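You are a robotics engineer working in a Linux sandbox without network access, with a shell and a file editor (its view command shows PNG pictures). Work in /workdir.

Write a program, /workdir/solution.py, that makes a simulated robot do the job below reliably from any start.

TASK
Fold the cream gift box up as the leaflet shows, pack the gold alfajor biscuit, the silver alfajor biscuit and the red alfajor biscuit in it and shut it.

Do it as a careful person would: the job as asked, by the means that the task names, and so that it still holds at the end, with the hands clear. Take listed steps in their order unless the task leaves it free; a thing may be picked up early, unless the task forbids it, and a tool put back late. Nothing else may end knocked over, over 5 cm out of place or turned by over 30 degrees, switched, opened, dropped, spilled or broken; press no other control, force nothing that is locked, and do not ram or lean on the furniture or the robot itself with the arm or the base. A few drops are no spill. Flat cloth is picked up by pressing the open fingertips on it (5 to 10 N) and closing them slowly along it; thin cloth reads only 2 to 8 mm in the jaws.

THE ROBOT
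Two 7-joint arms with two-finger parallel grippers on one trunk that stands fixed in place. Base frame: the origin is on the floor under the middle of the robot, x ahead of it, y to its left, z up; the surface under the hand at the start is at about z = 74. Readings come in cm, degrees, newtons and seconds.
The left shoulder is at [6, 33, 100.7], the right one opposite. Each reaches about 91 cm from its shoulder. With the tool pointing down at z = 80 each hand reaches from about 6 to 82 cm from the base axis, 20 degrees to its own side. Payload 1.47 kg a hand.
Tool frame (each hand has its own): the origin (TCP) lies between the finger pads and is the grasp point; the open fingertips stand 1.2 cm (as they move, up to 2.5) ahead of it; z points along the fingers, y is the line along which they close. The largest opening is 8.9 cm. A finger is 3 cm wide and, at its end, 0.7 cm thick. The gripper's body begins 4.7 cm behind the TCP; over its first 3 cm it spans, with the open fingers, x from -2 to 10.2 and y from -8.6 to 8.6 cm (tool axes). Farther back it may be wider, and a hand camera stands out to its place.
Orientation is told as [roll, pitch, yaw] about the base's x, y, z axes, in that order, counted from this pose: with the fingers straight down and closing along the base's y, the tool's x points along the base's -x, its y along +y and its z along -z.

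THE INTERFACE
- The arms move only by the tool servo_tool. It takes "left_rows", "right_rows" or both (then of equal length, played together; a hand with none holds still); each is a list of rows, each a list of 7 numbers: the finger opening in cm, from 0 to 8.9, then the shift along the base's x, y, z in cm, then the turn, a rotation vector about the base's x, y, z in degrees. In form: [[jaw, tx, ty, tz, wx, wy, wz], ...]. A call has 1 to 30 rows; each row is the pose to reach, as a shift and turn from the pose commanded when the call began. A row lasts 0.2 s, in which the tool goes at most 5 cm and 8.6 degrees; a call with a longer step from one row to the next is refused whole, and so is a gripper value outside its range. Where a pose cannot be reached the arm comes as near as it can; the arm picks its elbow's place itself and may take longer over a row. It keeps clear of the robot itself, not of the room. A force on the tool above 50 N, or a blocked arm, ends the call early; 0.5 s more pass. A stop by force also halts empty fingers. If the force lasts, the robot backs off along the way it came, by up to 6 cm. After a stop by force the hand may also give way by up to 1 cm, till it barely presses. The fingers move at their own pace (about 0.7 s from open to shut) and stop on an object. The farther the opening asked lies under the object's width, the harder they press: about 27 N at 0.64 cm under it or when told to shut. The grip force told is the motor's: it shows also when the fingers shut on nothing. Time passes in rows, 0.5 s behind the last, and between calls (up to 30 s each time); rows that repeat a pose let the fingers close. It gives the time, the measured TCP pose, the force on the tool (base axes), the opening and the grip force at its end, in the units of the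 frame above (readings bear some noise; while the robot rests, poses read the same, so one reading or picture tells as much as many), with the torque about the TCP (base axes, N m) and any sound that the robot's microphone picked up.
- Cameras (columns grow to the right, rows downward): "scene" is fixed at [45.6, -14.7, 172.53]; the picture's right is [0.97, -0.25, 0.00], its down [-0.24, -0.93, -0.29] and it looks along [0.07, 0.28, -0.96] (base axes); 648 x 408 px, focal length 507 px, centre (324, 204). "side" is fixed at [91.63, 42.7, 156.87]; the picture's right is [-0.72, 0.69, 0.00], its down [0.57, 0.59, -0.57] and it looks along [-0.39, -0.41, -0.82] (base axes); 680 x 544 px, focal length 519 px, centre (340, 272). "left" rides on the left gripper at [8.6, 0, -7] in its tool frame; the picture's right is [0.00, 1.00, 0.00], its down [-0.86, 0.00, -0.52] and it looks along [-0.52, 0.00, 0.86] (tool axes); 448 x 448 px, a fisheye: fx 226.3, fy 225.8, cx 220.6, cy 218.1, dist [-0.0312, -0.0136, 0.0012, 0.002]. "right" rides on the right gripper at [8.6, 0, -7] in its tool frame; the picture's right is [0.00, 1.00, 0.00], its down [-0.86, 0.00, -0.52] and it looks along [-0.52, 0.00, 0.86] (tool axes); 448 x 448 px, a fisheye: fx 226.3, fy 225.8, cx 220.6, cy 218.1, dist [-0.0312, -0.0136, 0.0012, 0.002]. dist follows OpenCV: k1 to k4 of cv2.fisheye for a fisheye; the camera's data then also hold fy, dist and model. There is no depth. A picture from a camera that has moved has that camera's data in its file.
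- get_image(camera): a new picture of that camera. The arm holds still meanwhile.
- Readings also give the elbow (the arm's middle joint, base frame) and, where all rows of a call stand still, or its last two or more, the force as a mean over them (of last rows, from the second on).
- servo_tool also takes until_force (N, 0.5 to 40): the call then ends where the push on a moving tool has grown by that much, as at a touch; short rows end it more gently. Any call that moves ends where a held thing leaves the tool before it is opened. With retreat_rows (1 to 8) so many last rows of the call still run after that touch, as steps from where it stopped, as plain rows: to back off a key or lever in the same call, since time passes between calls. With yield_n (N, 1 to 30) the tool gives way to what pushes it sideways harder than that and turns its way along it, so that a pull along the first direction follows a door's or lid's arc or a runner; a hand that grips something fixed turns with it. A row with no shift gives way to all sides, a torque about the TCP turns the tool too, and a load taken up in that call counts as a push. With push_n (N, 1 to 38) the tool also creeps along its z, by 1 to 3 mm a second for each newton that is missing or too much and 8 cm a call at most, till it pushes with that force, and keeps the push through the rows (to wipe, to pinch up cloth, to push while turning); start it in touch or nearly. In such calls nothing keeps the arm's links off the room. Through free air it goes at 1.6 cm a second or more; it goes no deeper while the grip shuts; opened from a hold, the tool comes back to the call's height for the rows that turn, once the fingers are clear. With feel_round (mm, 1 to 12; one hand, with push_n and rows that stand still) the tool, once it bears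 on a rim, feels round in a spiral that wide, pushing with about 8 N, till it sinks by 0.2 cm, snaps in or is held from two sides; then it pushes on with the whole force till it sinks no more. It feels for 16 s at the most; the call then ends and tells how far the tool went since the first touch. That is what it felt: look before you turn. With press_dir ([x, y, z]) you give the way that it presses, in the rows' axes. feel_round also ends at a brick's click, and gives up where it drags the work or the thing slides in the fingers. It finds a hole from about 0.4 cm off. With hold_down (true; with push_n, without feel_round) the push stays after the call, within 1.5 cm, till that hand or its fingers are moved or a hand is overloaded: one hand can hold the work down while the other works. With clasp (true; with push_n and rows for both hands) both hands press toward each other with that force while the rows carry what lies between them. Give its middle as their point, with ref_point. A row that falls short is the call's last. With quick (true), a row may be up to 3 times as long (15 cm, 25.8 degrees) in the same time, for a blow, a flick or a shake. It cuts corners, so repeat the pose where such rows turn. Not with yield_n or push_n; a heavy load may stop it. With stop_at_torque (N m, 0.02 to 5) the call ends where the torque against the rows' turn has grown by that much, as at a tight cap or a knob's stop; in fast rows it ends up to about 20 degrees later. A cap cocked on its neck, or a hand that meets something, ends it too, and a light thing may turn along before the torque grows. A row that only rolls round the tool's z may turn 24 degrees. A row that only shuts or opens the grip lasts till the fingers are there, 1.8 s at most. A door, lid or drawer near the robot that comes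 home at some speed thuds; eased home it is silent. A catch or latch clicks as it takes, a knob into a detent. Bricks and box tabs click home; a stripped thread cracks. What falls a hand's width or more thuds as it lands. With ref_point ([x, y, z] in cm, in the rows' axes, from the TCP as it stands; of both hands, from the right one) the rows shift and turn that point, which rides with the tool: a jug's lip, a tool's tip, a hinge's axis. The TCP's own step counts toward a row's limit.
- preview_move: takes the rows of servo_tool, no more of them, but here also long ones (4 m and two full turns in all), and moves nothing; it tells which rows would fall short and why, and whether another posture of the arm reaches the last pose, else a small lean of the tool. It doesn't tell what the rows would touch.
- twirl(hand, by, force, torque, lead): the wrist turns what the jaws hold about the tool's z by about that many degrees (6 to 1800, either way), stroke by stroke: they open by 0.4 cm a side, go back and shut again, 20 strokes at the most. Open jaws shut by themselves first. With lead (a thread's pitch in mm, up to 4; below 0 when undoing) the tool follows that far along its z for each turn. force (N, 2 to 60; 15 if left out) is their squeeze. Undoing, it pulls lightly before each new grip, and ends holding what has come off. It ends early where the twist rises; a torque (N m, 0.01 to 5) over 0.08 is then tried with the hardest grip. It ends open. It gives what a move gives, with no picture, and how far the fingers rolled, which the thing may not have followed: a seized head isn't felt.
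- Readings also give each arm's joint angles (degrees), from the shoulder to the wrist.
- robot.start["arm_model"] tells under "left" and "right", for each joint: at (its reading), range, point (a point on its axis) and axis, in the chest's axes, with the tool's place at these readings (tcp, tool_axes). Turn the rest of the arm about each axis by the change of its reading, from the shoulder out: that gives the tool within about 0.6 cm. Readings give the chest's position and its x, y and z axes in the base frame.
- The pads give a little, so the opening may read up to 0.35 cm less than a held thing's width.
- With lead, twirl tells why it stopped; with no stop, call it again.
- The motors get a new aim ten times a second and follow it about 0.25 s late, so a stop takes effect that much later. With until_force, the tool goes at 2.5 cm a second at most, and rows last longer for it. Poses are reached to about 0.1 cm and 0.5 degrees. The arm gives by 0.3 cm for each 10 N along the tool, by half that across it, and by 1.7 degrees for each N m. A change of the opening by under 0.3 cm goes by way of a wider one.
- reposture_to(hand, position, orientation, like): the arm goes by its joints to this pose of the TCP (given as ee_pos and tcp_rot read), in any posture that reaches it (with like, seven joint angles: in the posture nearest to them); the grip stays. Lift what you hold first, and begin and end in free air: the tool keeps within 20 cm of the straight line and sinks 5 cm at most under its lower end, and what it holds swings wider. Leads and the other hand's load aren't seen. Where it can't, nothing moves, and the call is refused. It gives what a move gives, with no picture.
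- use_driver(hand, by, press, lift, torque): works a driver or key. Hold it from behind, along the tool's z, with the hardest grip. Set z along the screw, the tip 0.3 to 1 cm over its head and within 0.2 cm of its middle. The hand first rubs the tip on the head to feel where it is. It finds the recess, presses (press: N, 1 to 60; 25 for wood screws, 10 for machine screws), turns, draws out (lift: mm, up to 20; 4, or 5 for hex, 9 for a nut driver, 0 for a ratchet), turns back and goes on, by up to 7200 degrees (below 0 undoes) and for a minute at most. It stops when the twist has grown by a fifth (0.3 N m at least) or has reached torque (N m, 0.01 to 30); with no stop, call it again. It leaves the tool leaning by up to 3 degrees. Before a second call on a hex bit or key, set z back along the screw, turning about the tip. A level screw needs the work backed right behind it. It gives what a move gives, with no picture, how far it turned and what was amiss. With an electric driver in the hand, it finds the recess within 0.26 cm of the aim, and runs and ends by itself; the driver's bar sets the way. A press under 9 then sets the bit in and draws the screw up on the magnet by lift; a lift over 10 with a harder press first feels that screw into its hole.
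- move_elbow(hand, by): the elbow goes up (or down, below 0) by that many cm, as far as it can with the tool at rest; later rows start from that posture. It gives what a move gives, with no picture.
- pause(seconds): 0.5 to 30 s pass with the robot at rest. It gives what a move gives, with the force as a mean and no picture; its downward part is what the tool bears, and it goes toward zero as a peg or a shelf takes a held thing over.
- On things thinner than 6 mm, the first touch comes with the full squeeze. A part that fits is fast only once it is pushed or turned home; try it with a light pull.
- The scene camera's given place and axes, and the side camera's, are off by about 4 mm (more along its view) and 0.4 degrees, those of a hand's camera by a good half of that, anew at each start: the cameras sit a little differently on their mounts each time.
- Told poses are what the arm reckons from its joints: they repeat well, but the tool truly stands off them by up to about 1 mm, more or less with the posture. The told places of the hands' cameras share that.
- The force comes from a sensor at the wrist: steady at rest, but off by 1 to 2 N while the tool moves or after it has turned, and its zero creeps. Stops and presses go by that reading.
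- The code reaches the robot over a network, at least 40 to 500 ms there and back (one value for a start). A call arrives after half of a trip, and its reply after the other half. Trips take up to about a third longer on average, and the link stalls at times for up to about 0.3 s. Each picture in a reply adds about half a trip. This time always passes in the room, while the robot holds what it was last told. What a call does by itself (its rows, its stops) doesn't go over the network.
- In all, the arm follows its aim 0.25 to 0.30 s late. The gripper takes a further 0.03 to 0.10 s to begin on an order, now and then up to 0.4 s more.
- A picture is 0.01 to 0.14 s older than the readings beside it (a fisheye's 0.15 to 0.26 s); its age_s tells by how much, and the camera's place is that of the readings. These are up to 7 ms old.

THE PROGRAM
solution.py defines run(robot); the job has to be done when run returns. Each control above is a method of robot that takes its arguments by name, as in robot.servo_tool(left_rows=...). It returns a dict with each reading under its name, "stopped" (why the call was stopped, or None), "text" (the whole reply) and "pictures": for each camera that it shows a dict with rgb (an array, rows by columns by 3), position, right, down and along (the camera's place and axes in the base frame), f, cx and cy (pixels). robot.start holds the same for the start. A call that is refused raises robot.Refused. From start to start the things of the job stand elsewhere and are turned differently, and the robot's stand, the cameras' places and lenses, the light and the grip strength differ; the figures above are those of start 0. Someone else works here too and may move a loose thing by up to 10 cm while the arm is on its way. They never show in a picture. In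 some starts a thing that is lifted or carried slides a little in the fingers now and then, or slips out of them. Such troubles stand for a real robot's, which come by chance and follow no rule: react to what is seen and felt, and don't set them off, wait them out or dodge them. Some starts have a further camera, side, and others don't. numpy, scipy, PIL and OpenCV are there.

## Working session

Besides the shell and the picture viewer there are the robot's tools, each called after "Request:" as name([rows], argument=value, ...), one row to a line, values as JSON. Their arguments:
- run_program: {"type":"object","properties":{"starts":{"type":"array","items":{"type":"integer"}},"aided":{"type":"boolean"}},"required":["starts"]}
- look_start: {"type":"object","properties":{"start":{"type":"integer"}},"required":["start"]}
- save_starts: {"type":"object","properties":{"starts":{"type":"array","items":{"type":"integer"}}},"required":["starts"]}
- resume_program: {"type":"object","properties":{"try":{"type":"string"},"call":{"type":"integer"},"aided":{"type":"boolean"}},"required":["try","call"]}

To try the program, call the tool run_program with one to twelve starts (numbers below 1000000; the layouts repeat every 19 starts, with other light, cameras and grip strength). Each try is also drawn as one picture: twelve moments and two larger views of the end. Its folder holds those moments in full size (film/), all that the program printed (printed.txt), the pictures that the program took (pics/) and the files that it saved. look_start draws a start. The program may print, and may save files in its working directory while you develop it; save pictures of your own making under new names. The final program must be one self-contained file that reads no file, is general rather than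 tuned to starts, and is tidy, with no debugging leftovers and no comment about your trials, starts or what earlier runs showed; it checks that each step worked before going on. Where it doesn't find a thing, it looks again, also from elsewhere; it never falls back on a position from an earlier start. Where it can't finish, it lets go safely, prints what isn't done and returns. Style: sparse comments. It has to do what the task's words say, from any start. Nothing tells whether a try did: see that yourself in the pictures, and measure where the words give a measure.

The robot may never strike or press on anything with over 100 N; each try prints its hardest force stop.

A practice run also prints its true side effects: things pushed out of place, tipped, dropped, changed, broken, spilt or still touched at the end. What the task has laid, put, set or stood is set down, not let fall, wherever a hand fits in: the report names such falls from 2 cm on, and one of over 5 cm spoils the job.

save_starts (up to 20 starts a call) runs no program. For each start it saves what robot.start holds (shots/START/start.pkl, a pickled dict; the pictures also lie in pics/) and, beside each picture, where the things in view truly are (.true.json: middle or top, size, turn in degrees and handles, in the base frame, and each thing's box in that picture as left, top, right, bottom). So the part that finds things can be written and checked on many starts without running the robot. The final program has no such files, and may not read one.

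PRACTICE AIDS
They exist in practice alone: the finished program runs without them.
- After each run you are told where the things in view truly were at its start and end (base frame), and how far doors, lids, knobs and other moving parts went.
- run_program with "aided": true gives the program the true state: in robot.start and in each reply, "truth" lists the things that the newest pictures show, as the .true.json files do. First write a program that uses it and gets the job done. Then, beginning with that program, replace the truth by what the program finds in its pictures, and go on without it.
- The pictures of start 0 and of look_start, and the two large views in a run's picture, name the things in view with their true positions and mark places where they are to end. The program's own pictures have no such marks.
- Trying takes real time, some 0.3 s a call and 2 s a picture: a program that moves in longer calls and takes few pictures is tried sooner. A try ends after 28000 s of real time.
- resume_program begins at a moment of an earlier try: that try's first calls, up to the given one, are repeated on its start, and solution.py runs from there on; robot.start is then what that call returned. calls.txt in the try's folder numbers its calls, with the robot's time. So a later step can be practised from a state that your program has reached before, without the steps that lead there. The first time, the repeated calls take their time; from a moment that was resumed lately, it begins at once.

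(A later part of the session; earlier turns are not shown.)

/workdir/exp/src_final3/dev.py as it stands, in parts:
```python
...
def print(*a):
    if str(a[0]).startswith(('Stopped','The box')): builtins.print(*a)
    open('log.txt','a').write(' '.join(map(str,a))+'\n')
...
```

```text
truly, at the end (base frame, cm): cream gift box middle [54.2, 0.9, 74.1], turned -1.0 degrees; alfajor biscuit middle [54.2, 1.5, 75.2], turned 161.0 degrees; cream gift box inside top [54.2, 1.1, 74.3], turned -1.0 degrees; alfajor biscuit middle [59.8, 0.8, 75.2], turned -75.0 degrees; alfajor biscuit middle [48.3, 1.3, 75.2], turned 163.0 degrees; cream gift box left back ear middle [46.5, 6.3, 76.3], turned to 89.3 degrees (shut 90.0, open 0.0); cream gift box back wall middle [54.2, 6.7, 76.3], turned to 87.0 degrees (shut 90.0, open 0.0); cream gift box wall top middle [54.1, -4.5, 78.5], turned to 89.4 degrees (shut 90.0, open 0.0); cream gift box left front ear middle [46.7, -4.4, 76.3], turned to 89.5 degrees (shut 90.0, open 0.0); cream gift box front wall middle [54.1, -4.8, 76.3], turned to 89.3 degrees (shut 90.0, open 0.0); cream gift box inner wall middle [54.1, -4.1, 76.4], turned to 89.6 degrees (shut 90.0, open 0.0); cream gift box lid flap middle [54.1, -3.6, 76.7], turned to 86.4 degrees (shut 90.0, open 0.0); cream gift box lid middle [54.2, 1.6, 78.4], turned to 93.0 degrees (shut 90.0, open 0.0); cream gift box left lid wing middle [44.6, 1.5, 76.9], turned to 92.5 degrees (shut 90.0, open 0.0); cream gift box right back ear middle [62.0, 6.2, 76.3], turned to 89.3 degrees (shut 90.0, open 0.0); cream gift box left side middle [44.0, 1.0, 76.3], turned to 89.5 degrees (shut 90.0, open 0.0)
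truly, parts that move: cream gift box inner wall turns from 90 (shut) to 0 (open) degrees: -0 at the start, -1.3 to 109.8 on the way, 89.6 at the end; cream gift box wall top turns from 90 (shut) to 0 (open) degrees: -0 at the start, -0.5 to 98.8 on the way, 89.4 at the end; cream gift box front wall turns from 90 (shut) to 0 (open) degrees: -0 at the start, -0 to 91.2 on the way, 89.3 at the end; cream gift box right side turns from 90 (shut) to 0 (open) degrees: 0 at the start, 0 to 138.5 on the way, 89.1 at the end; cream gift box right front ear turns from 90 (shut) to 0 (open) degrees: -0 at the start, -8.7 to 145.3 on the way, 89.5 at the end; cream gift box left front ear turns from 90 (shut) to 0 (open) degrees: -0 at the start, -8.3 to 148.8 on the way, 89.5 at the end; cream gift box right back ear turns from 90 (shut) to 0 (open) degrees: 0 at the start, -8.7 to 145.9 on the way, 89.3 at the end; cream gift box right lid wing turns from 90 (shut) to 0 (open) degrees: 0 at the start, -0.1 to 158.2 on the way, 93 at the end
The box is folded, packed and shut.

start 4025: the program ran to its end; ended at 959 s after 595 calls; force stops 0; side effects: none; picture: runs/069_start4025/film.png
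truly, at the start (base frame, cm): cream gift box middle [53.2, -7.1, 74.1], turned -112.0 degrees; alfajor biscuit middle [41.1, 14.7, 74.9], turned 162.0 degrees; cream gift box inside top [53.3, -7.1, 74.3], turned -112.0 degrees; alfajor biscuit middle [45.2, -31.1, 74.9], turned 154.0 degrees; alfajor biscuit middle [62.8, 11.8, 74.9], turned 107.0 degrees; cream gift box left front ear middle [50.4, 7.4, 74.1], turned to -0.0 degrees (shut 90.0, open 0.0); cream gift box left side middle [57.9, 4.3, 74.1], turned to 0.0 degrees (shut 90.0, open 0.0); cream gift box right side middle [48.5, -18.5, 74.1], turned to 0.0 degrees (shut 90.0, open 0.0); cream gift box right back ear middle [55.7, -21.4, 74.1], turned to 0.0 degrees (shut 90.0, open 0.0); cream gift box right front ear middle [41.1, -15.4, 74.1], turned to -0.0 degrees (shut 90.0, open 0.0); cream gift box left back ear middle [65.0, 1.3, 74.1], turned to 0.0 degrees (shut 90.0, open 0.0); cream gift box wall top middle [43.6, -3.1, 74.1], turned to -0.0 degrees (shut 90.0, open 0.0); cream gift box front wall middle [45.9, -4.1, 74.1], turned to -0.0 degrees (shut 90.0, open 0.0); cream gift box inner wall middle [41.4, -2.2, 74.1], turned to -0.0 degrees (shut 90.0, open 0.0); cream gift box right lid wing middle [63.1, -23.3, 74.1], turned to 0.0 degrees (shut 90.0, open 0.0); cream gift box left lid wing middle [71.7, -2.5, 74.1], turned to 0.0 degrees (shut 90.0, open 0.0)
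truly, at the end (base frame, cm): cream gift box middle [54.1, 0.8, 74.1], turned 0.0 degrees; alfajor biscuit middle [54.2, 1.4, 75.2], turned -108.0 degrees; cream gift box inside top [54.1, 0.9, 74.3], turned 0.0 degrees; alfajor biscuit middle [59.7, 0.7, 75.2], turned -117.0 degrees; alfajor biscuit middle [48.0, 1.2, 75.2], turned -163.0 degrees; cream gift box left back ear middle [46.4, 6.1, 76.3], turned to 89.3 degrees (shut 90.0, open 0.0); cream gift box back wall middle [54.1, 6.5, 76.3], turned to 87.0 degrees (shut 90.0, open 0.0); cream gift box wall top middle [54.1, -4.6, 78.5], turned to 89.5 degrees (shut 90.0, open 0.0); cream gift box left front ear middle [46.6, -4.6, 76.3], turned to 89.5 degrees (shut 90.0, open 0.0); cream gift box front wall middle [54.1, -4.9, 76.3], turned to 89.3 degrees (shut 90.0, open 0.0); cream gift box inner wall middle [54.1, -4.2, 76.3], turned to 89.6 degrees (shut 90.0, open 0.0); cream gift box lid flap middle [54.1, -3.8, 76.7], turned to 86.5 degrees (shut 90.0, open 0.0); cream gift box lid middle [54.1, 1.5, 78.5], turned to 92.9 degrees (shut 90.0, open 0.0); cream gift box right back ear middle [61.9, 6.1, 76.3], turned to 89.3 degrees (shut 90.0, open 0.0); cream gift box left lid wing middle [44.5, 1.3, 76.9], turned to 93.4 degrees (shut 90.0, open 0.0); cream gift box left side middle [43.9, 0.8, 76.3], turned to 89.5 degrees (shut 90.0, open 0.0)
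truly, parts that move: cream gift box left front ear turns from 90 (shut) to 0 (open) degrees: -0 at the start, -8.7 to 145.4 on the way, 89.5 at the end; cream gift box left side turns from 90 (shut) to 0 (open) degrees: 0 at the start, -0.1 to 138.6 on the way, 89.5 at the end; cream gift box right side turns from 90 (shut) to 0 (open) degrees: 0 at the start, 0 to 138.2 on the way, 89.1 at the end; cream gift box right back ear turns from 90 (shut) to 0 (open) degrees: 0 at the start, -7.9 to 147.5 on the way, 89.3 at the end; cream gift box right front ear turns from 90 (shut) to 0 (open) degrees: -0 at the start, -8 to 147.6 on the way, 89.5 at the end; cream gift box left back ear turns from 90 (shut) to 0 (open) degrees: 0 at the start, -8.7 to 145.5 on the way, 89.3 at the end; cream gift box wall top turns from 90 (shut) to 0 (open) degrees: -0 at the start, -0.4 to 99.1 on the way, 89.5 at the end; cream gift box front wall turns from 90 (shut) to 0 (open) degrees: -0 at the start, -0 to 91.3 on the way, 89.3 at the end
The box is folded, packed and shut.

start 4027: the program ran to its end; ended at 1190 s after 625 calls; force stops 0; side effects: none; picture: runs/069_start4027/film.png
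truly, at the start (base frame, cm): cream gift box middle [58.3, -5.0, 74.1], turned -58.0 degrees; alfajor biscuit middle [44.5, 15.5, 74.9], turned 36.0 degrees; cream gift box inside top [58.4, -4.9, 74.3], turned -58.0 degrees; alfajor biscuit middle [65.9, -27.8, 74.9], turned 11.0 degrees; alfajor biscuit middle [66.0, 32.6, 74.9], turned 133.0 degrees; cream gift box inner wall middle [47.4, -11.7, 74.1], turned to -0.0 degrees (shut 90.0, open 0.0); cream gift box wall top middle [49.5, -10.4, 74.1], turned to -0.0 degrees (shut 90.0, open 0.0); cream gift box front wall middle [51.6, -9.1, 74.1], turned to -0.0 degrees (shut 90.0, open 0.0); cream gift box left back ear middle [58.4, 9.5, 74.1], turned to 0.0 degrees (shut 90.0, open 0.0); cream gift box right front ear middle [57.9, -19.7, 74.1], turned to -0.0 degrees (shut 90.0, open 0.0); cream gift box left side middle [51.8, 5.5, 74.1], turned to 0.0 degrees (shut 90.0, open 0.0); cream gift box left lid wing middle [65.5, 12.6, 74.1], turned to 0.0 degrees (shut 90.0, open 0.0); cream gift box left front ear middle [45.0, 1.2, 74.1], turned to -0.0 degrees (shut 90.0, open 0.0); cream gift box right side middle [64.8, -15.5, 74.1], turned to 0.0 degrees (shut 90.0, open 0.0); cream gift box back wall middle [64.9, -0.9, 74.1], turned to -0.0 degrees (shut 90.0, open 0.0); cream gift box lid middle [71.2, 2.9, 74.1], turned to -0.0 degrees (shut 90.0, open 0.0)
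truly, at the end (base frame, cm): cream gift box middle [53.9, 1.0, 74.1], turned 0.0 degrees; alfajor biscuit middle [54.1, 1.5, 75.2], turned 126.0 degrees; cream gift box inside top [53.9, 1.1, 74.3], turned 0.0 degrees; alfajor biscuit middle [59.6, 1.0, 75.2], turned 99.0 degrees; alfajor biscuit middle [48.0, 1.3, 75.2], turned -137.0 degrees; cream gift box left back ear middle [46.2, 6.4, 76.3], turned to 89.3 degrees (shut 90.0, open 0.0); cream gift box back wall middle [54.0, 6.7, 76.3], turned to 87.0 degrees (shut 90.0, open 0.0); cream gift box wall top middle [53.9, -4.4, 78.5], turned to 89.0 degrees (shut 90.0, open 0.0); cream gift box left front ear middle [46.4, -4.3, 76.3], turned to 89.5 degrees (shut 90.0, open 0.0); cream gift box front wall middle [53.9, -4.7, 76.3], turned to 89.3 degrees (shut 90.0, open 0.0); cream gift box inner wall middle [53.9, -4.0, 76.4], turned to 90.0 degrees (shut 90.0, open 0.0); cream gift box lid flap middle [53.9, -3.6, 76.7], turned to 86.6 degrees (shut 90.0, open 0.0); cream gift box lid middle [53.9, 1.7, 78.5], turned to 92.8 degrees (shut 90.0, open 0.0); cream gift box right back ear middle [61.7, 6.2, 76.3], turned to 89.3 degrees (shut 90.0, open 0.0); cream gift box left lid wing middle [44.4, 1.5, 76.9], turned to 94.9 degrees (shut 90.0, open 0.0); cream gift box left side middle [43.8, 1.0, 76.3], turned to 89.5 degrees (shut 90.0, open 0.0)
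truly, parts that move: cream gift box inner wall turns from 90 (shut) to 0 (open) degrees: -0 at the start, -1.1 to 109.9 on the way, 90 at the end; cream gift box wall top turns from 90 (shut) to 0 (open) degrees: -0 at the start, -0.6 to 98.7 on the way, 89 at the end; cream gift box front wall turns from 90 (shut) to 0 (open) degrees: -0 at the start, -0 to 91.2 on the way, 89.3 at the end; cream gift box left back ear turns from 90 (shut) to 0 (open) degrees: 0 at the start, -9.9 to 144.5 on the way, 89.3 at the end; cream gift box right front ear turns from 90 (shut) to 0 (open) degrees: -0 at the start, -8.9 to 149.3 on the way, 89.5 at the end; cream gift box left side turns from 90 (shut) to 0 (open) degrees: 0 at the start, -0.1 to 139.1 on the way, 89.5 at the end; cream gift box left lid wing turns from 90 (shut) to 0 (open) degrees: 0 at the start, 0 to 161.3 on the way, 94.9 at the end; cream gift box left front ear turns from 90 (shut) to 0 (open) degrees: -0 at the start, -9.9 to 144.5 on the way, 89.5 at the end
The gold biscuit slipped out of the fingers.
The box is folded, packed and shut.

start 4028: the program ran to its end; ended at 1058 s after 581 calls; force stops 0; side effects: none; picture: runs/069_start4028/film.png
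truly, at the start (base frame, cm): cream gift box middle [57.4, 5.3, 74.1], turned -94.0 degrees; alfajor biscuit middle [76.2, 24.5, 74.9], turned 19.0 degrees; cream gift box inside top [57.5, 5.3, 74.3], turned -94.0 degrees; alfajor biscuit middle [53.8, -16.1, 74.9], turned -102.0 degrees; alfajor biscuit middle [45.9, 28.4, 74.9], turned 66.0 degrees; cream gift box right front ear middle [48.4, -6.3, 74.1], turned to -0.0 degrees (shut 90.0, open 0.0); cream gift box right side middle [56.4, -7.0, 74.1], turned to 0.0 degrees (shut 90.0, open 0.0); cream gift box wall top middle [47.1, 6.1, 74.1], turned to -0.0 degrees (shut 90.0, open 0.0); cream gift box inner wall middle [44.7, 6.3, 74.1], turned to -0.0 degrees (shut 90.0, open 0.0); cream gift box left front ear middle [50.3, 18.2, 74.1], turned to -0.0 degrees (shut 90.0, open 0.0); cream gift box front wall middle [49.6, 5.9, 74.1], turned to -0.0 degrees (shut 90.0, open 0.0); cream gift box right back ear middle [64.1, -7.5, 74.1], turned to 0.0 degrees (shut 90.0, open 0.0); cream gift box left side middle [58.3, 17.6, 74.1], turned to 0.0 degrees (shut 90.0, open 0.0); cream gift box back wall middle [65.2, 4.7, 74.1], turned to -0.0 degrees (shut 90.0, open 0.0); cream gift box left back ear middle [66.1, 17.0, 74.1], turned to 0.0 degrees (shut 90.0, open 0.0); cream gift box right lid wing middle [71.8, -7.1, 74.1], turned to 0.0 degrees (shut 90.0, open 0.0)
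truly, at the end (base frame, cm): cream gift box middle [54.1, 1.0, 74.1], turned 0.0 degrees; alfajor biscuit middle [54.0, 1.7, 75.2], turned 110.0 degrees; cream gift box inside top [54.1, 1.2, 74.3], turned 0.0 degrees; alfajor biscuit middle [59.7, 0.8, 75.2], turned -14.0 degrees; alfajor biscuit middle [48.1, 1.4, 75.2], turned 156.0 degrees; cream gift box left back ear middle [46.4, 6.4, 76.3], turned to 89.3 degrees (shut 90.0, open 0.0); cream gift box back wall middle [54.1, 6.8, 76.3], turned to 87.1 degrees (shut 90.0, open 0.0); cream gift box wall top middle [54.1, -4.4, 78.5], turned to 90.0 degrees (shut 90.0, open 0.0); cream gift box left front ear middle [46.6, -4.3, 76.3], turned to 89.5 degrees (shut 90.0, open 0.0); cream gift box front wall middle [54.1, -4.7, 76.3], turned to 89.3 degrees (shut 90.0, open 0.0); cream gift box inner wall middle [54.1, -4.0, 76.3], turned to 89.1 degrees (shut 90.0, open 0.0); cream gift box lid flap middle [54.1, -3.5, 76.6], turned to 85.7 degrees (shut 90.0, open 0.0); cream gift box lid middle [54.1, 1.7, 78.4], turned to 93.8 degrees (shut 90.0, open 0.0); cream gift box right back ear middle [61.8, 6.3, 76.3], turned to 89.3 degrees (shut 90.0, open 0.0); cream gift box left lid wing middle [44.5, 1.5, 76.8], turned to 92.9 degrees (shut 90.0, open 0.0); cream gift box left side middle [43.9, 1.0, 76.3], turned to 89.5 degrees (shut 90.0, open 0.0)
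truly, parts that move: cream gift box right front ear turns from 90 (shut) to 0 (open) degrees: -0 at the start, -9.5 to 147 on the way, 89.5 at the end; cream gift box right side turns from 90 (shut) to 0 (open) degrees: 0 at the start, -0.1 to 138.9 on the way, 89.2 at the end; cream gift box wall top turns from 90 (shut) to 0 (open) degrees: -0 at the start, -0.5 to 98.3 on the way, 90 at the end; cream gift box inner wall turns from 90 (shut) to 0 (open) degrees: -0 at the start, -1.5 to 110.2 on the way, 89.1 at the end; cream gift box left front ear turns from 90 (shut) to 0 (open) degrees: -0 at the start, -8.1 to 148.4 on the way, 89.5 at the end; cream gift box front wall turns from 90 (shut) to 0 (open) degrees: -0 at the start, -0 to 91 on the way, 89.3 at the end; cream gift box right back ear turns from 90 (shut) to 0 (open) degrees: 0 at the start, -9.5 to 144.3 on the way, 89.3 at the end; cream gift box left side turns from 90 (shut) to 0 (open) degrees: 0 at the start, 0 to 138.3 on the way, 89.5 at the end
The box is folded, packed and shut.

start 4029: the program ran to its end; ended at 1037 s after 608 calls; force stops 0; side effects: none; picture: runs/069_start4029/film.png
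truly, at the start (base frame, cm): cream gift box middle [54.9, 6.3, 74.1], turned -85.0 degrees; alfajor biscuit middle [46.9, 32.6, 74.9], turned 12.0 degrees; cream gift box inside top [55.1, 6.3, 74.3], turned -85.0 degrees; alfajor biscuit middle [65.0, -20.3, 74.9], turned 164.0 degrees; alfajor biscuit middle [77.6, 38.7, 74.9], turned -9.0 degrees; cream gift box left front ear middle [45.9, 17.9, 74.1], turned to -0.0 degrees (shut 90.0, open 0.0); cream gift box right front ear middle [48.0, -6.6, 74.1], turned to -0.0 degrees (shut 90.0, open 0.0); cream gift box left side middle [53.9, 18.6, 74.1], turned to 0.0 degrees (shut 90.0, open 0.0); cream gift box right side middle [56.0, -6.0, 74.1], turned to 0.0 degrees (shut 90.0, open 0.0); cream gift box wall top middle [44.7, 5.4, 74.1], turned to -0.0 degrees (shut 90.0, open 0.0); cream gift box inner wall middle [42.2, 5.2, 74.1], turned to -0.0 degrees (shut 90.0, open 0.0); cream gift box front wall middle [47.1, 5.6, 74.1], turned to -0.0 degrees (shut 90.0, open 0.0); cream gift box left back ear middle [61.6, 19.2, 74.1], turned to 0.0 degrees (shut 90.0, open 0.0); cream gift box right back ear middle [63.7, -5.3, 74.1], turned to 0.0 degrees (shut 90.0, open 0.0); cream gift box back wall middle [62.7, 7.0, 74.1], turned to -0.0 degrees (shut 90.0, open 0.0); cream gift box left lid wing middle [69.3, 18.8, 74.1], turned to 0.0 degrees (shut 90.0, open 0.0)
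truly, at the end (base frame, cm): cream gift box middle [54.1, 1.1, 74.1], turned 0.0 degrees; alfajor biscuit middle [53.8, 1.8, 75.2], turned 102.0 degrees; cream gift box inside top [54.1, 1.3, 74.3], turned 0.0 degrees; alfajor biscuit middle [59.6, 1.1, 75.2], turned -106.0 degrees; alfajor biscuit middle [48.0, 1.5, 75.2], turned 81.0 degrees; cream gift box left back ear middle [46.3, 6.4, 76.3], turned to 89.3 degrees (shut 90.0, open 0.0); cream gift box back wall middle [54.0, 6.8, 76.3], turned to 87.1 degrees (shut 90.0, open 0.0); cream gift box wall top middle [54.1, -4.3, 78.4], turned to 91.4 degrees (shut 90.0, open 0.0); cream gift box left front ear middle [46.6, -4.3, 76.3], turned to 89.5 degrees (shut 90.0, open 0.0); cream gift box front wall middle [54.1, -4.6, 76.3], turned to 89.3 degrees (shut 90.0, open 0.0); cream gift box inner wall middle [54.1, -3.9, 76.3], turned to 87.6 degrees (shut 90.0, open 0.0); cream gift box lid flap middle [54.1, -3.4, 76.5], turned to 85.6 degrees (shut 90.0, open 0.0); cream gift box lid middle [54.1, 1.8, 78.4], turned to 93.8 degrees (shut 90.0, open 0.0); cream gift box right back ear middle [61.8, 6.5, 76.3], turned to 89.3 degrees (shut 90.0, open 0.0); cream gift box left lid wing middle [44.5, 1.5, 76.8], turned to 94.0 degrees (shut 90.0, open 0.0); cream gift box left side middle [43.9, 1.0, 76.3], turned to 89.5 degrees (shut 90.0, open 0.0)
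truly, parts that move: cream gift box left front ear turns from 90 (shut) to 0 (open) degrees: -0 at the start, -9.1 to 150.3 on the way, 89.5 at the end; cream gift box right front ear turns from 90 (shut) to 0 (open) degrees: -0 at the start, -10.7 to 147.3 on the way, 89.5 at the end; cream gift box left side turns from 90 (shut) to 0 (open) degrees: 0 at the start, -0.1 to 138.7 on the way, 89.5 at the end; cream gift box right side turns from 90 (shut) to 0 (open) degrees: 0 at the start, -0.1 to 139.5 on the way, 89.4 at the end; cream gift box wall top turns from 90 (shut) to 0 (open) degrees: -0 at the start, -0.4 to 98.7 on the way, 91.4 at the end; cream gift box inner wall turns from 90 (shut) to 0 (open) degrees: -0 at the start, -1.3 to 110 on the way, 87.6 at the end; cream gift box front wall turns from 90 (shut) to 0 (open) degrees: -0 at the start, -0 to 91.1 on the way, 89.3 at the end; cream gift box left back ear turns from 90 (shut) to 0 (open) degrees: 0 at the start, -9 to 147.2 on the way, 89.3 at the end
The box is folded, packed and shut.

start 4030: the program ran to its end; ended at 1078 s after 625 calls; force stops 0; side effects: none; picture: runs/069_start4030/film.png
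truly, at the start (base frame, cm): cream gift box middle [55.1, 0.8, 74.1], turned -102.0 degrees; alfajor biscuit middle [49.2, 35.3, 74.9], turned 56.0 degrees; cream gift box inside top [55.3, 0.8, 74.3], turned -102.0 degrees; alfajor biscuit middle [62.1, -23.8, 74.9], turned -60.0 degrees; alfajor biscuit middle [61.8, 33.6, 74.9], turned 86.0 degrees; cream gift box right front ear middle [44.7, -9.5, 74.1], turned to -0.0 degrees (shut 90.0, open 0.0); cream gift box left front ear middle [49.8, 14.5, 74.1], turned to -0.0 degrees (shut 90.0, open 0.0); cream gift box right side middle [52.5, -11.2, 74.1], turned to 0.0 degrees (shut 90.0, open 0.0); cream gift box left side middle [57.7, 12.9, 74.1], turned to 0.0 degrees (shut 90.0, open 0.0); cream gift box right back ear middle [60.1, -12.8, 74.1], turned to 0.0 degrees (shut 90.0, open 0.0); cream gift box front wall middle [47.4, 2.5, 74.1], turned to -0.0 degrees (shut 90.0, open 0.0); cream gift box wall top middle [45.0, 3.0, 74.1], turned to -0.0 degrees (shut 90.0, open 0.0); cream gift box inner wall middle [42.6, 3.5, 74.1], turned to -0.0 degrees (shut 90.0, open 0.0); cream gift box back wall middle [62.8, -0.8, 74.1], turned to -0.0 degrees (shut 90.0, open 0.0); cream gift box left back ear middle [65.3, 11.2, 74.1], turned to 0.0 degrees (shut 90.0, open 0.0); cream gift box right lid wing middle [67.8, -13.4, 74.1], turned to 0.0 degrees (shut 90.0, open 0.0)
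truly, at the end (base frame, cm): cream gift box middle [54.0, 1.0, 74.1], turned 0.0 degrees; alfajor biscuit middle [54.1, 1.6, 75.2], turned 146.0 degrees; cream gift box inside top [54.0, 1.1, 74.3], turned 0.0 degrees; alfajor biscuit middle [59.7, 0.8, 75.2], turned 26.0 degrees; alfajor biscuit middle [48.1, 1.2, 75.2], turned 175.0 degrees; cream gift box left back ear middle [46.3, 6.3, 76.3], turned to 89.3 degrees (shut 90.0, open 0.0); cream gift box back wall middle [54.1, 6.7, 76.3], turned to 87.1 degrees (shut 90.0, open 0.0); cream gift box wall top middle [54.0, -4.4, 78.5], turned to 89.8 degrees (shut 90.0, open 0.0); cream gift box left front ear middle [46.6, -4.4, 76.3], turned to 89.5 degrees (shut 90.0, open 0.0); cream gift box front wall middle [54.0, -4.7, 76.3], turned to 89.3 degrees (shut 90.0, open 0.0); cream gift box inner wall middle [54.0, -4.0, 76.3], turned to 89.3 degrees (shut 90.0, open 0.0); cream gift box lid flap middle [54.0, -3.6, 76.7], turned to 86.2 degrees (shut 90.0, open 0.0); cream gift box lid middle [54.0, 1.7, 78.4], turned to 93.3 degrees (shut 90.0, open 0.0); cream gift box right back ear middle [61.8, 6.3, 76.3], turned to 89.3 degrees (shut 90.0, open 0.0); cream gift box left lid wing middle [44.4, 1.5, 76.9], turned to 93.0 degrees (shut 90.0, open 0.0); cream gift box left side middle [43.9, 1.0, 76.3], turned to 89.6 degrees (shut 90.0, open 0.0)
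truly, parts that move: cream gift box right front ear turns from 90 (shut) to 0 (open) degrees: -0 at the start, -8.8 to 145.1 on the way, 89.5 at the end; cream gift box left front ear turns from 90 (shut) to 0 (open) degrees: -0 at the start, -8.8 to 145 on the way, 89.5 at the end; cream gift box right side turns from 90 (shut) to 0 (open) degrees: 0 at the start, 0 to 138.6 on the way, 89.1 at the end; cream gift box left side turns from 90 (shut) to 0 (open) degrees: 0 at the start, 0 to 138.6 on the way, 89.6 at the end; cream gift box right back ear turns from 90 (shut) to 0 (open) degrees: 0 at the start, -8.8 to 146.7 on the way, 89.3 at the end; cream gift box front wall turns from 90 (shut) to 0 (open) degrees: -0 at the start, -0 to 90.9 on the way, 89.3 at the end; cream gift box wall top turns from 90 (shut) to 0 (open) degrees: -0 at the start, -0.5 to 98.9 on the way, 89.8 at the end; cream gift box inner wall turns from 90 (shut) to 0 (open) degrees: -0 at the start, -1.4 to 107.6 on the way, 89.3 at the end
The box is folded, packed and shut.

start 4031: the program ran to its end; ended at 1032 s after 635 calls; force stops 0; side effects: none; picture: runs/069_start4031/film.png
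truly, at the start (base frame, cm): cream gift box middle [58.7, -11.5, 74.1], turned -25.0 degrees; alfajor biscuit middle [71.8, 19.0, 74.9], turned 20.0 degrees; cream gift box inside top [58.8, -11.3, 74.3], turned -25.0 degrees; alfajor biscuit middle [63.0, -42.1, 74.9], turned 15.0 degrees; alfajor biscuit middle [63.6, 28.1, 74.9], turned 89.0 degrees; cream gift box lid flap middle [67.9, 8.5, 74.1], turned to 0.0 degrees (shut 90.0, open 0.0); cream gift box left lid wing middle [54.9, 7.2, 74.1], turned to 0.0 degrees (shut 90.0, open 0.0); cream gift box lid middle [65.0, 2.3, 74.1], turned to -0.0 degrees (shut 90.0, open 0.0); cream gift box left front ear middle [44.2, -13.6, 74.1], turned to -0.0 degrees (shut 90.0, open 0.0); cream gift box left back ear middle [50.8, 0.7, 74.1], turned to 0.0 degrees (shut 90.0, open 0.0); cream gift box inner wall middle [53.4, -23.0, 74.1], turned to -0.0 degrees (shut 90.0, open 0.0); cream gift box wall top middle [54.4, -20.8, 74.1], turned to -0.0 degrees (shut 90.0, open 0.0); cream gift box front wall middle [55.5, -18.6, 74.1], turned to -0.0 degrees (shut 90.0, open 0.0); cream gift box left side middle [47.5, -6.3, 74.1], turned to 0.0 degrees (shut 90.0, open 0.0); cream gift box back wall middle [62.0, -4.3, 74.1], turned to -0.0 degrees (shut 90.0, open 0.0); cream gift box right lid wing middle [75.4, -2.2, 74.1], turned to 0.0 degrees (shut 90.0, open 0.0)
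truly, at the end (base frame, cm): cream gift box middle [55.1, 0.9, 74.1], turned 0.0 degrees; alfajor biscuit middle [55.2, 1.6, 75.2], turned 109.0 degrees; cream gift box inside top [55.1, 1.1, 74.3], turned 0.0 degrees; alfajor biscuit middle [60.9, 0.9, 75.2], turned 104.0 degrees; alfajor biscuit middle [49.0, 1.3, 75.2], turned 179.0 degrees; cream gift box left back ear middle [47.4, 6.3, 76.3], turned to 89.3 degrees (shut 90.0, open 0.0); cream gift box back wall middle [55.1, 6.7, 76.3], turned to 87.1 degrees (shut 90.0, open 0.0); cream gift box wall top middle [55.0, -4.5, 78.5], turned to 90.0 degrees (shut 90.0, open 0.0); cream gift box left front ear middle [47.6, -4.4, 76.3], turned to 89.5 degrees (shut 90.0, open 0.0); cream gift box front wall middle [55.0, -4.8, 76.3], turned to 89.3 degrees (shut 90.0, open 0.0); cream gift box inner wall middle [55.0, -4.1, 76.3], turned to 89.1 degrees (shut 90.0, open 0.0); cream gift box lid flap middle [55.0, -3.6, 76.7], turned to 86.2 degrees (shut 90.0, open 0.0); cream gift box lid middle [55.1, 1.6, 78.4], turned to 93.2 degrees (shut 90.0, open 0.0); cream gift box left lid wing middle [45.5, 1.4, 76.9], turned to 93.3 degrees (shut 90.0, open 0.0); cream gift box right back ear middle [62.8, 6.2, 76.3], turned to 89.3 degrees (shut 90.0, open 0.0); cream gift box left side middle [44.9, 0.9, 76.3], turned to 89.6 degrees (shut 90.0, open 0.0)
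truly, parts that move: cream gift box lid flap turns from 90 (shut) to 0 (open) degrees: 0 at the start, 0 to 106.3 on the way, 86.2 at the end; cream gift box left lid wing turns from 90 (shut) to 0 (open) degrees: 0 at the start, -0.1 to 158.8 on the way, 93.3 at the end; cream gift box lid turns from 90 (shut) to 0 (open) degrees: -0 at the start, -0.1 to 93.2 on the way, 93.2 at the end; cream gift box left front ear turns from 90 (shut) to 0 (open) degrees: -0 at the start, -9 to 144.1 on the way, 89.5 at the end; cream gift box left back ear turns from 90 (shut) to 0 (open) degrees: 0 at the start, -8.9 to 145.2 on the way, 89.3 at the end; cream gift box inner wall turns from 90 (shut) to 0 (open) degrees: -0 at the start, -1.3 to 110.1 on the way, 89.1 at the end; cream gift box wall top turns from 90 (shut) to 0 (open) degrees: -0 at the start, -0.4 to 98.9 on the way, 90 at the end; cream gift box front wall turns from 90 (shut) to 0 (open) degrees: -0 at the start, -0.1 to 91.4 on the way, 89.3 at the end
The box is folded, packed and shut.
```

View /workdir/runs/069_start4027/film.png

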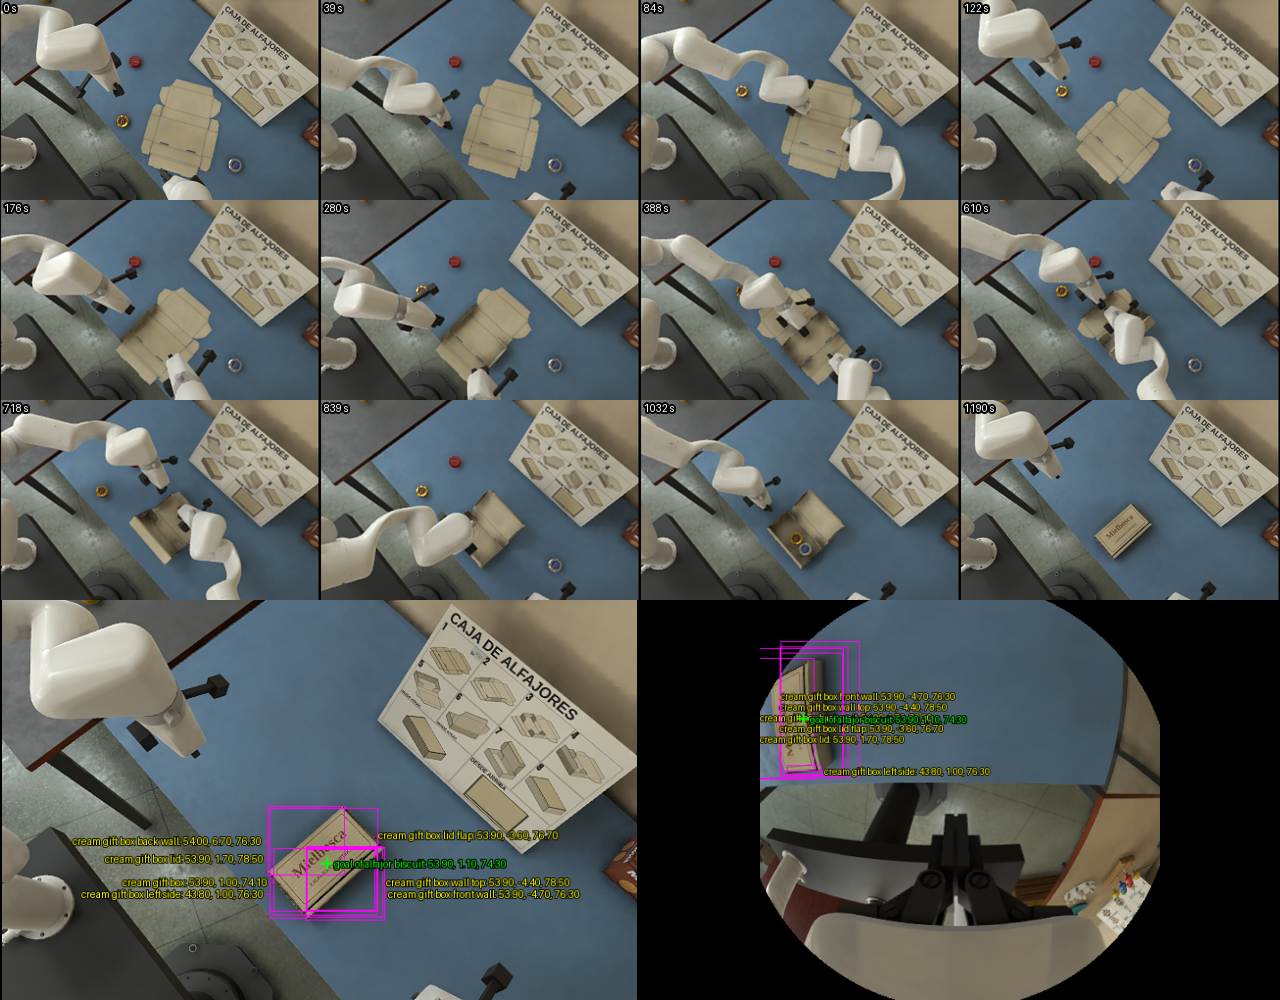

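```bash
cd /workdir && cmp solution.py exp/solution_final3.py && echo same; for d in runs/068_* runs/069_*; do echo "$d: $(tr '\n' '|' < $d/printed.txt)"; done; grep -n "#" solution.py
```

```text
same
runs/068_start3016: The box is folded, packed and shut.|
runs/068_start4009: The red biscuit slipped out of the fingers.|The box is folded, packed and shut.|
runs/068_start4010: The box is folded, packed and shut.|
runs/068_start4011: The red biscuit slipped out of the fingers.|The box is folded, packed and shut.|
runs/068_start4012: The box is folded, packed and shut.|
runs/068_start4013: The red biscuit slipped out of the fingers.|The box is folded, packed and shut.|
runs/068_start4014: The box is folded, packed and shut.|
runs/068_start4015: The box is folded, packed and shut.|
runs/068_start4018: The box is folded, packed and shut.|
runs/068_start4020: The red biscuit slipped out of the fingers.|The box is folded, packed and shut.|
runs/068_start4023: The box is folded, packed and shut.|
runs/068_start4026: The box is folded, packed and shut.|
runs/069_start4016: The box is folded, packed and shut.|
runs/069_start4017: The box is folded, packed and shut.|
runs/069_start4019: The box is folded, packed and shut.|
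runs/069_start4021: The box is folded, packed and shut.|
runs/069_start4022: The box is folded, packed and shut.|
runs/069_start4024: The box is folded, packed and shut.|
runs/069_start4025: The box is folded, packed and shut.|
runs/069_start4027: The gold biscuit slipped out of the fingers.|The box is folded, packed and shut.|
runs/069_start4028: The box is folded, packed and shut.|
runs/069_start4029: The box is folded, packed and shut.|
runs/069_start4030: The box is folded, packed and shut.|
runs/069_start4031: The box is folded, packed and shut.|
16:BACK = 5.65  # from the middle of the box's base to its front and back creases
19:RADIUS = 2.65  # of a biscuit
20:HOLD = 4.95  # an opening that holds a biscuit without crushing it
24:STIFFNESS = 14.0  # N for each cm that a hand is sent into an obstacle
182:            if why:  # a stop also lets off a hand that was pressing
247:        # A loaded arm creeps away from its shoulder, so the push is aimed a little toward it.
259:        if self.move({h: [self.aim[h].above(20), parked(h)] for h in HANDS}):  # a stretched arm cannot rise straight
437:        found, offsets = step.any(1), steps[12:-12][nearest] - 0.7  # the card's colour bleeds outward
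542:        # The floor can look like card, so the border keeps safely inside the edge.
600:        with contextlib.suppress(Failed):  # a view from short of the pose serves as well
654:        # The table seen through a notch of the blank looks much like the silver biscuit's blue label.
823:                # Pushing low down keeps the side from tipping inward, which would dig the ear's corner in.
875:        if sprung:  # a roll that has sprung open is stood up first
923:            return pose.swung(pose.tip, turn(pose.rot[:, 1], 12))  # a lean toward the robot saves reach
1091:        if place is None:  # the foil may glare
1244:        self.choose_place(14.5)  # the front ears can be checked only with the table behind them
1331:        except Exception as why:  # whatever went wrong, the hands must come clear
```

```bash
cd /workdir && cat tools/calls.py; python3 tools/calls.py 068; python3 tools/calls.py 069; grep -n "pause(" solution.py; grep -n "pause" runs/068_start4013/calls.txt | head -40; echo; grep -n "pause" runs/068_start4012/calls.txt | head -40
```

```text
import sys,glob,numpy as np
for d in sorted(glob.glob('runs/%s_*'%sys.argv[1])):
    L=[l.split() for l in open(d+'/calls.txt') if l[0].isdigit()]
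    t=np.array([float(l[1]) for l in L]); n=[l[3] for l in L]; dt=np.diff(t,prepend=0)
    P=np.array([x for x,k in zip(dt,n) if k=='pause']); lat=np.median(P[P<1.6])-0.5
    import collections
    c=collections.Counter(np.round(P[P>1.7]-lat).astype(int).tolist())
    print(d[5:],len(L),'lat %.2f'%lat,'repost',n.count('reposture_to')//2,'pics',n.count('get_image'),'pauses',sorted(c.items()))
068_start3016 578 lat 0.70 repost 22 pics 128 pauses [(2, 7), (3, 8), (4, 4), (5, 1), (7, 2), (8, 5)]
068_start4009 606 lat 0.80 repost 23 pics 139 pauses [(2, 7), (3, 8), (4, 4), (5, 1), (7, 2), (8, 5)]
068_start4010 606 lat 0.70 repost 23 pics 136 pauses [(2, 7), (3, 8), (4, 4), (5, 1), (7, 2), (8, 5)]
068_start4011 639 lat 0.70 repost 25 pics 143 pauses [(2, 7), (3, 8), (4, 4), (5, 1), (7, 2), (8, 5)]
068_start4012 622 lat 0.90 repost 24 pics 137 pauses [(2, 7), (3, 8), (4, 4), (5, 1), (7, 2), (8, 5)]
068_start4013 640 lat 0.60 repost 25 pics 140 pauses [(2, 8), (3, 8), (4, 4), (5, 1), (7, 2), (8, 6)]
068_start4014 603 lat 0.70 repost 23 pics 132 pauses [(2, 7), (3, 8), (4, 4), (5, 1), (7, 2), (8, 5)]
068_start4015 649 lat 0.80 repost 25 pics 144 pauses [(2, 7), (3, 8), (4, 4), (5, 1), (7, 2), (8, 5)]
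068_start4018 631 lat 0.60 repost 24 pics 142 pauses [(2, 7), (3, 8), (4, 4), (5, 1), (7, 2), (8, 5)]
068_start4020 611 lat 0.80 repost 24 pics 134 pauses [(2, 7), (3, 8), (4, 4), (5, 1), (7, 2), (8, 5)]
068_start4023 580 lat 0.60 repost 22 pics 128 pauses [(2, 7), (3, 8), (4, 4), (5, 1), (7, 2), (8, 5)]
068_start4026 663 lat 0.60 repost 26 pics 146 pauses [(2, 7), (3, 8), (4, 4), (5, 1), (7, 2), (8, 5)]
069_start4016 639 lat 0.80 repost 24 pics 145 pauses [(2, 7), (3, 8), (4, 4), (5, 1), (7, 2), (8, 5)]
069_start4017 628 lat 0.70 repost 24 pics 138 pauses [(2, 7), (3, 8), (4, 4), (5, 1), (7, 2), (8, 5)]
069_start4019 635 lat 0.60 repost 24 pics 142 pauses [(2, 7), (3, 8), (4, 4), (5, 1), (7, 2), (8, 5)]
069_start4021 631 lat 0.80 repost 24 pics 138 pauses [(2, 7), (3, 8), (4, 4), (5, 1), (7, 2), (8, 5)]
069_start4022 643 lat 0.80 repost 24 pics 145 pauses [(2, 7), (3, 8), (4, 4), (5, 1), (7, 2), (8, 5)]
069_start4024 559 lat 0.60 repost 21 pics 128 pauses [(2, 7), (3, 8), (4, 4), (5, 1), (7, 2), (8, 5)]
069_start4025 595 lat 0.60 repost 23 pics 133 pauses [(2, 7), (3, 8), (4, 4), (5, 1), (7, 2), (8, 5)]
069_start4027 625 lat 0.90 repost 24 pics 141 pauses [(2, 7), (3, 8), (4, 4), (5, 1), (7, 2), (8, 5)]
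069_start4028 581 lat 0.80 repost 22 pics 130 pauses [(2, 7), (3, 8), (4, 4), (5, 1), (7, 2), (8, 5)]
069_start4029 608 lat 0.70 repost 23 pics 136 pauses [(2, 7), (3, 8), (4, 4), (5, 1), (7, 2), (8, 5)]
069_start4030 625 lat 0.70 repost 24 pics 141 pauses [(2, 7), (3, 8), (4, 4), (5, 1), (7, 2), (8, 5)]
069_start4031 635 lat 0.60 repost 25 pics 139 pauses [(2, 7), (3, 8), (4, 4), (5, 1), (7, 2), (8, 5)]
122:        self.reading = robot.pause(seconds=0.5)
192:        self.note(self.robot.pause(seconds=seconds))
1:1 1.1 s pause
5:5 12.5 s pause
7:7 15.5 s pause
11:11 19.2 s pause
15:15 24.7 s pause
21:21 30.4 s pause
23:23 34.9 s pause
31:31 46.9 s pause
36:36 52.5 s pause
38:38 56.8 s pause
47:47 69.8 s pause
52:52 75.2 s pause
54:54 79.4 s pause
63:63 91.6 s pause
66:66 96.4 s pause
72:72 102.1 s pause
74:74 106.0 s pause
78:78 109.4 s pause
90:90 126.8 s pause
94:94 132.3 s pause
98:98 138.4 s pause
104:104 144.4 s pause
106:106 148.6 s pause
110:110 152.3 s pause
120:120 164.5 s pause
124:124 181.3 s pause
127:127 187.4 s pause
133:133 193.3 s pause
135:135 197.5 s pause
139:139 201.4 s pause
148:148 212.8 s pause
152:152 229.4 s pause
155:155 235.4 s pause
161:161 241.2 s pause
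163:163 245.4 s pause
167:167 249.3 s pause
174:174 261.7 s pause
178:178 273.5 s pause
181:181 281.1 s pause
187:187 288.0 s pause

1:1 1.2 s pause
5:5 13.1 s pause
7:7 16.5 s pause
11:11 21.6 s pause
15:15 28.4 s pause
21:21 36.2 s pause
23:23 41.3 s pause
32:32 58.9 s pause
35:35 63.3 s pause
39:39 71.3 s pause
45:45 77.9 s pause
47:47 82.8 s pause
56:56 99.9 s pause
59:59 105.6 s pause
65:65 113.1 s pause
67:67 117.6 s pause
71:71 122.4 s pause
88:88 156.8 s pause
92:92 163.4 s pause
96:96 170.8 s pause
102:102 178.6 s pause
104:104 183.1 s pause
108:108 188.1 s pause
119:119 204.1 s pause
123:123 222.0 s pause
126:126 228.9 s pause
132:132 236.8 s pause
134:134 241.4 s pause
138:138 246.5 s pause
148:148 261.6 s pause
152:152 279.1 s pause
155:155 286.2 s pause
161:161 294.1 s pause
163:163 298.6 s pause
167:167 303.5 s pause
174:174 318.1 s pause
178:178 330.9 s pause
181:181 337.8 s pause
187:187 346.4 s pause
189:189 350.8 s pause
```

```bash
cd /workdir && grep -nE "wait\((2|8)|wait\(" solution.py | head -40; python3 - <<'E'
import numpy as np
for d in ['runs/068_start4013','runs/068_start4018']:
    L=[l.split() for l in open(d+'/calls.txt') if l[0].isdigit()]
    t=np.array([float(l[1]) for l in L]); dt=np.diff(t,prepend=0)
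    print(d,[(l[0],round(x),round(y-0.6)) for l,x,y in zip(L,t,dt) if l[3]=='pause' and y>1.7])
E
sed -n 1225,1335p solution.py
```

```text
191:    def wait(self, seconds):
196:        self.wait(0.5)
759:        arms.wait(2)
795:        arms.wait(8)
812:        self.arms.wait(4)
832:            arms.wait(3)
849:        arms.wait(3)
858:        arms.wait(7)
897:        arms.wait(4)
906:            arms.wait(3)
933:        arms.wait(3)
937:        arms.wait(5)
983:        arms.wait(4)
1001:        arms.wait(7)
runs/068_start4013 [('120', 164, 2), ('124', 181, 8), ('148', 213, 2), ('152', 229, 8), ('174', 262, 3), ('178', 274, 3), ('200', 309, 3), ('204', 322, 3), ('250', 385, 2), ('259', 400, 2), ('264', 414, 3), ('267', 427, 7), ('284', 464, 4), ('289', 474, 3), ('311', 505, 3), ('315', 522, 5), ('339', 558, 2), ('343', 573, 8), ('367', 608, 2), ('371', 624, 8), ('416', 686, 2), ('420', 702, 8), ('424', 714, 4), ('448', 748, 2), ('452', 763, 8), ('456', 775, 4), ('497', 832, 3), ('621', 1019, 4), ('632', 1048, 7)]
runs/068_start4018 [('143', 196, 2), ('147', 213, 8), ('171', 245, 2), ('175', 261, 8), ('197', 293, 3), ('201', 305, 3), ('223', 338, 3), ('227', 351, 3), ('272', 415, 2), ('279', 428, 2), ('284', 441, 3), ('287', 455, 7), ('302', 488, 4), ('307', 498, 3), ('329', 529, 3), ('333', 547, 5), ('357', 583, 2), ('361', 598, 8), ('407', 661, 2), ('411', 677, 8), ('415', 689, 4), ('439', 722, 2), ('443', 738, 8), ('447', 750, 4), ('488', 806, 3), ('612', 992, 4), ('623', 1022, 7)]
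            self.make_room()
            self.bring(*place)
            action()

        self.until(done, attempt, *shapes, **view)

    def choose_place(self, inset):
        """The working place: within easy reach, at least so far from the table's edge, with room to turn the box."""
        table = self.eyes.table
        spots = grid((table.edge + 9, -6), (table.edge + 25, 7), 0.5, 0).reshape(-1, 3)
        cost = (abs(spots[:, 0] - max(54, table.edge + inset)) + 0.7 * abs(spots[:, 1] - 1)
                + 10 * np.maximum(0, 24 - table.at(table.room, spots)))
        self.middle = spots[cost.argmin()]

    def find_things(self):
        self.arms.take_posture()
        self.eyes.survey()

    def lay_square(self):
        self.choose_place(14.5)  # the front ears can be checked only with the table behind them
        self.eyes.look()
        self.bring(0)
        self.eyes.calibrate()

    def sides(self):
        for panel in ("left side", "right side"):
            self.fold(lambda box: box[panel] > 68, lambda: self.folder.fold_up(panel, 4.35, 140, -10), {panel: 82})

    def ears(self):
        for side in ("right", "left"):
            panels = {end: "%s %s ear" % (side, end) for end in ("front", "back")}
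            self.fold(lambda box: min(box[p] for p in panels.values()) > 55,
                      lambda: self.folder.ears(side, [e for e, p in panels.items() if self.eyes.box[p] <= 55]),
                      {side + " side": 80, **dict.fromkeys(panels.values(), 86)}, offset=(-7, 16, 31))
        self.choose_place(12)

    def front_wall(self):
        def roll():
            crease, bend = self.folder.crease("front wall"), self.eyes.box["wall top"] + self.eyes.box["inner wall"]
            if bend < 35:
                crease = self.folder.raise_front()
            else:
                self.folder.hold(crease, -8.3, 20, crease.pose(4, 12, 20), 46)
            if self.eyes.box["front wall"] < 82:
                self.arms.clicks = 0
                self.folder.roll_in(crease, sprung=bend > 63)
            else:
                self.arms.travel({crease.hand: crease.pose(-0.7, 1.2, 0, 4)}, 8)
            self.folder.squeeze_wall(crease)
            self.folder.seat_tabs(crease)

        square = dict.fromkeys(("front wall", "wall top", "inner wall", "left side", "right side"), 90)
        self.fold(lambda box: box["front wall"] > 82 and self.arms.clicks >= 2, roll,
                  square, {"front wall": 45, "wall top": 50, "inner wall": 25}, place=(90,), tries=6)
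        self.eyes.box.update({**square, "left front ear": 90, "right front ear": 90})
        self.eyes.box, _ = refine(self.eyes.box, self.eyes.views, PLACE)

    def back_wall(self):
        self.fold(lambda box: box["tipped"] + box["back wall"] > 30, self.folder.raise_back,
                  {"tipped": 44, "back wall": 0}, {"tipped": 0, "back wall": 44}, place=(90,))

    def flap_and_wings(self):
        self.fold(lambda box: box["flap"] > 38, lambda: self.folder.fold_up("flap", 3.45, 100, -7, 32, 14),
                  {"flap": 54}, place=(90, True))
        nearer = min(0, max(52, self.eyes.table.edge + 4) - self.middle[0])
        for side in HANDS:
            peaks = itertools.count(152, 6)
            self.fold(lambda box: box[side + " wing"] > 88, lambda: self.folder.wing(side, next(peaks)),
                      {side + " wing": 95}, place=(0, True, (nearer, 0)))
        self.fold(lambda box: box["tipped"] < 15, self.folder.firm_front, {"tipped": 0})

    def pack(self):
        eyes = self.eyes
        y = 5.8 if eyes.biscuits["silver"][1] > eyes.biscuits["red"][1] else -5.8
        slots = {"gold": vec(0.3, 0), "silver": vec(0.3, y), "red": vec(0.3, -y)}
        astray = []

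        def packed(box):
            """No biscuit is outside, or in the way of the flap, a wing or another biscuit."""
            eyes.find_biscuits(eyes.views)
            at = {c: box.local(eyes.biscuits[c]) for c in COLOURS}
            clear = {c: p for c, p in at.items() if -0.9 < p[0] < 3 and abs(p[1]) < 6.7}
            taken = {**slots, **clear}
            gap = {c: min(np.linalg.norm(at[c] - p) for other, p in taken.items() if other != c) for c in COLOURS}
            astray[:] = [c for c in COLOURS if c not in clear or gap[c] < 5 and np.linalg.norm(at[c] - slots[c]) > 0.7]
            return not astray

        if not packed(eyes.box):
            self.until(packed, lambda: self.packer.put_in(astray[0], slots), tries=14)
        self.packed = True

    def shut(self):
        def closed(box):
            return box["back wall"] > 68 and box["back wall"] + box["lid"] > 170

        self.fold(closed, self.folder.shut, {"back wall": 88, "lid": 92, "flap": 88}, {"back wall": 60, "lid": 45},
                  place=(90, False, (0, 6 - self.middle[1])), offset=(0, 27, 20))
        self.arms.let_go()


def run(robot):
    job = Job(robot)
    steps = job.steps()
    for i, (name, step) in enumerate(steps):
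        try:
            step()
        except Exception as why:  # whatever went wrong, the hands must come clear
            job.arms.let_go()
            print("Stopped while %s: %s. Not done: %s." % (name, why, ", ".join(n for n, _ in steps[i:])))
            return
    print("The box is folded, packed and shut.")
```

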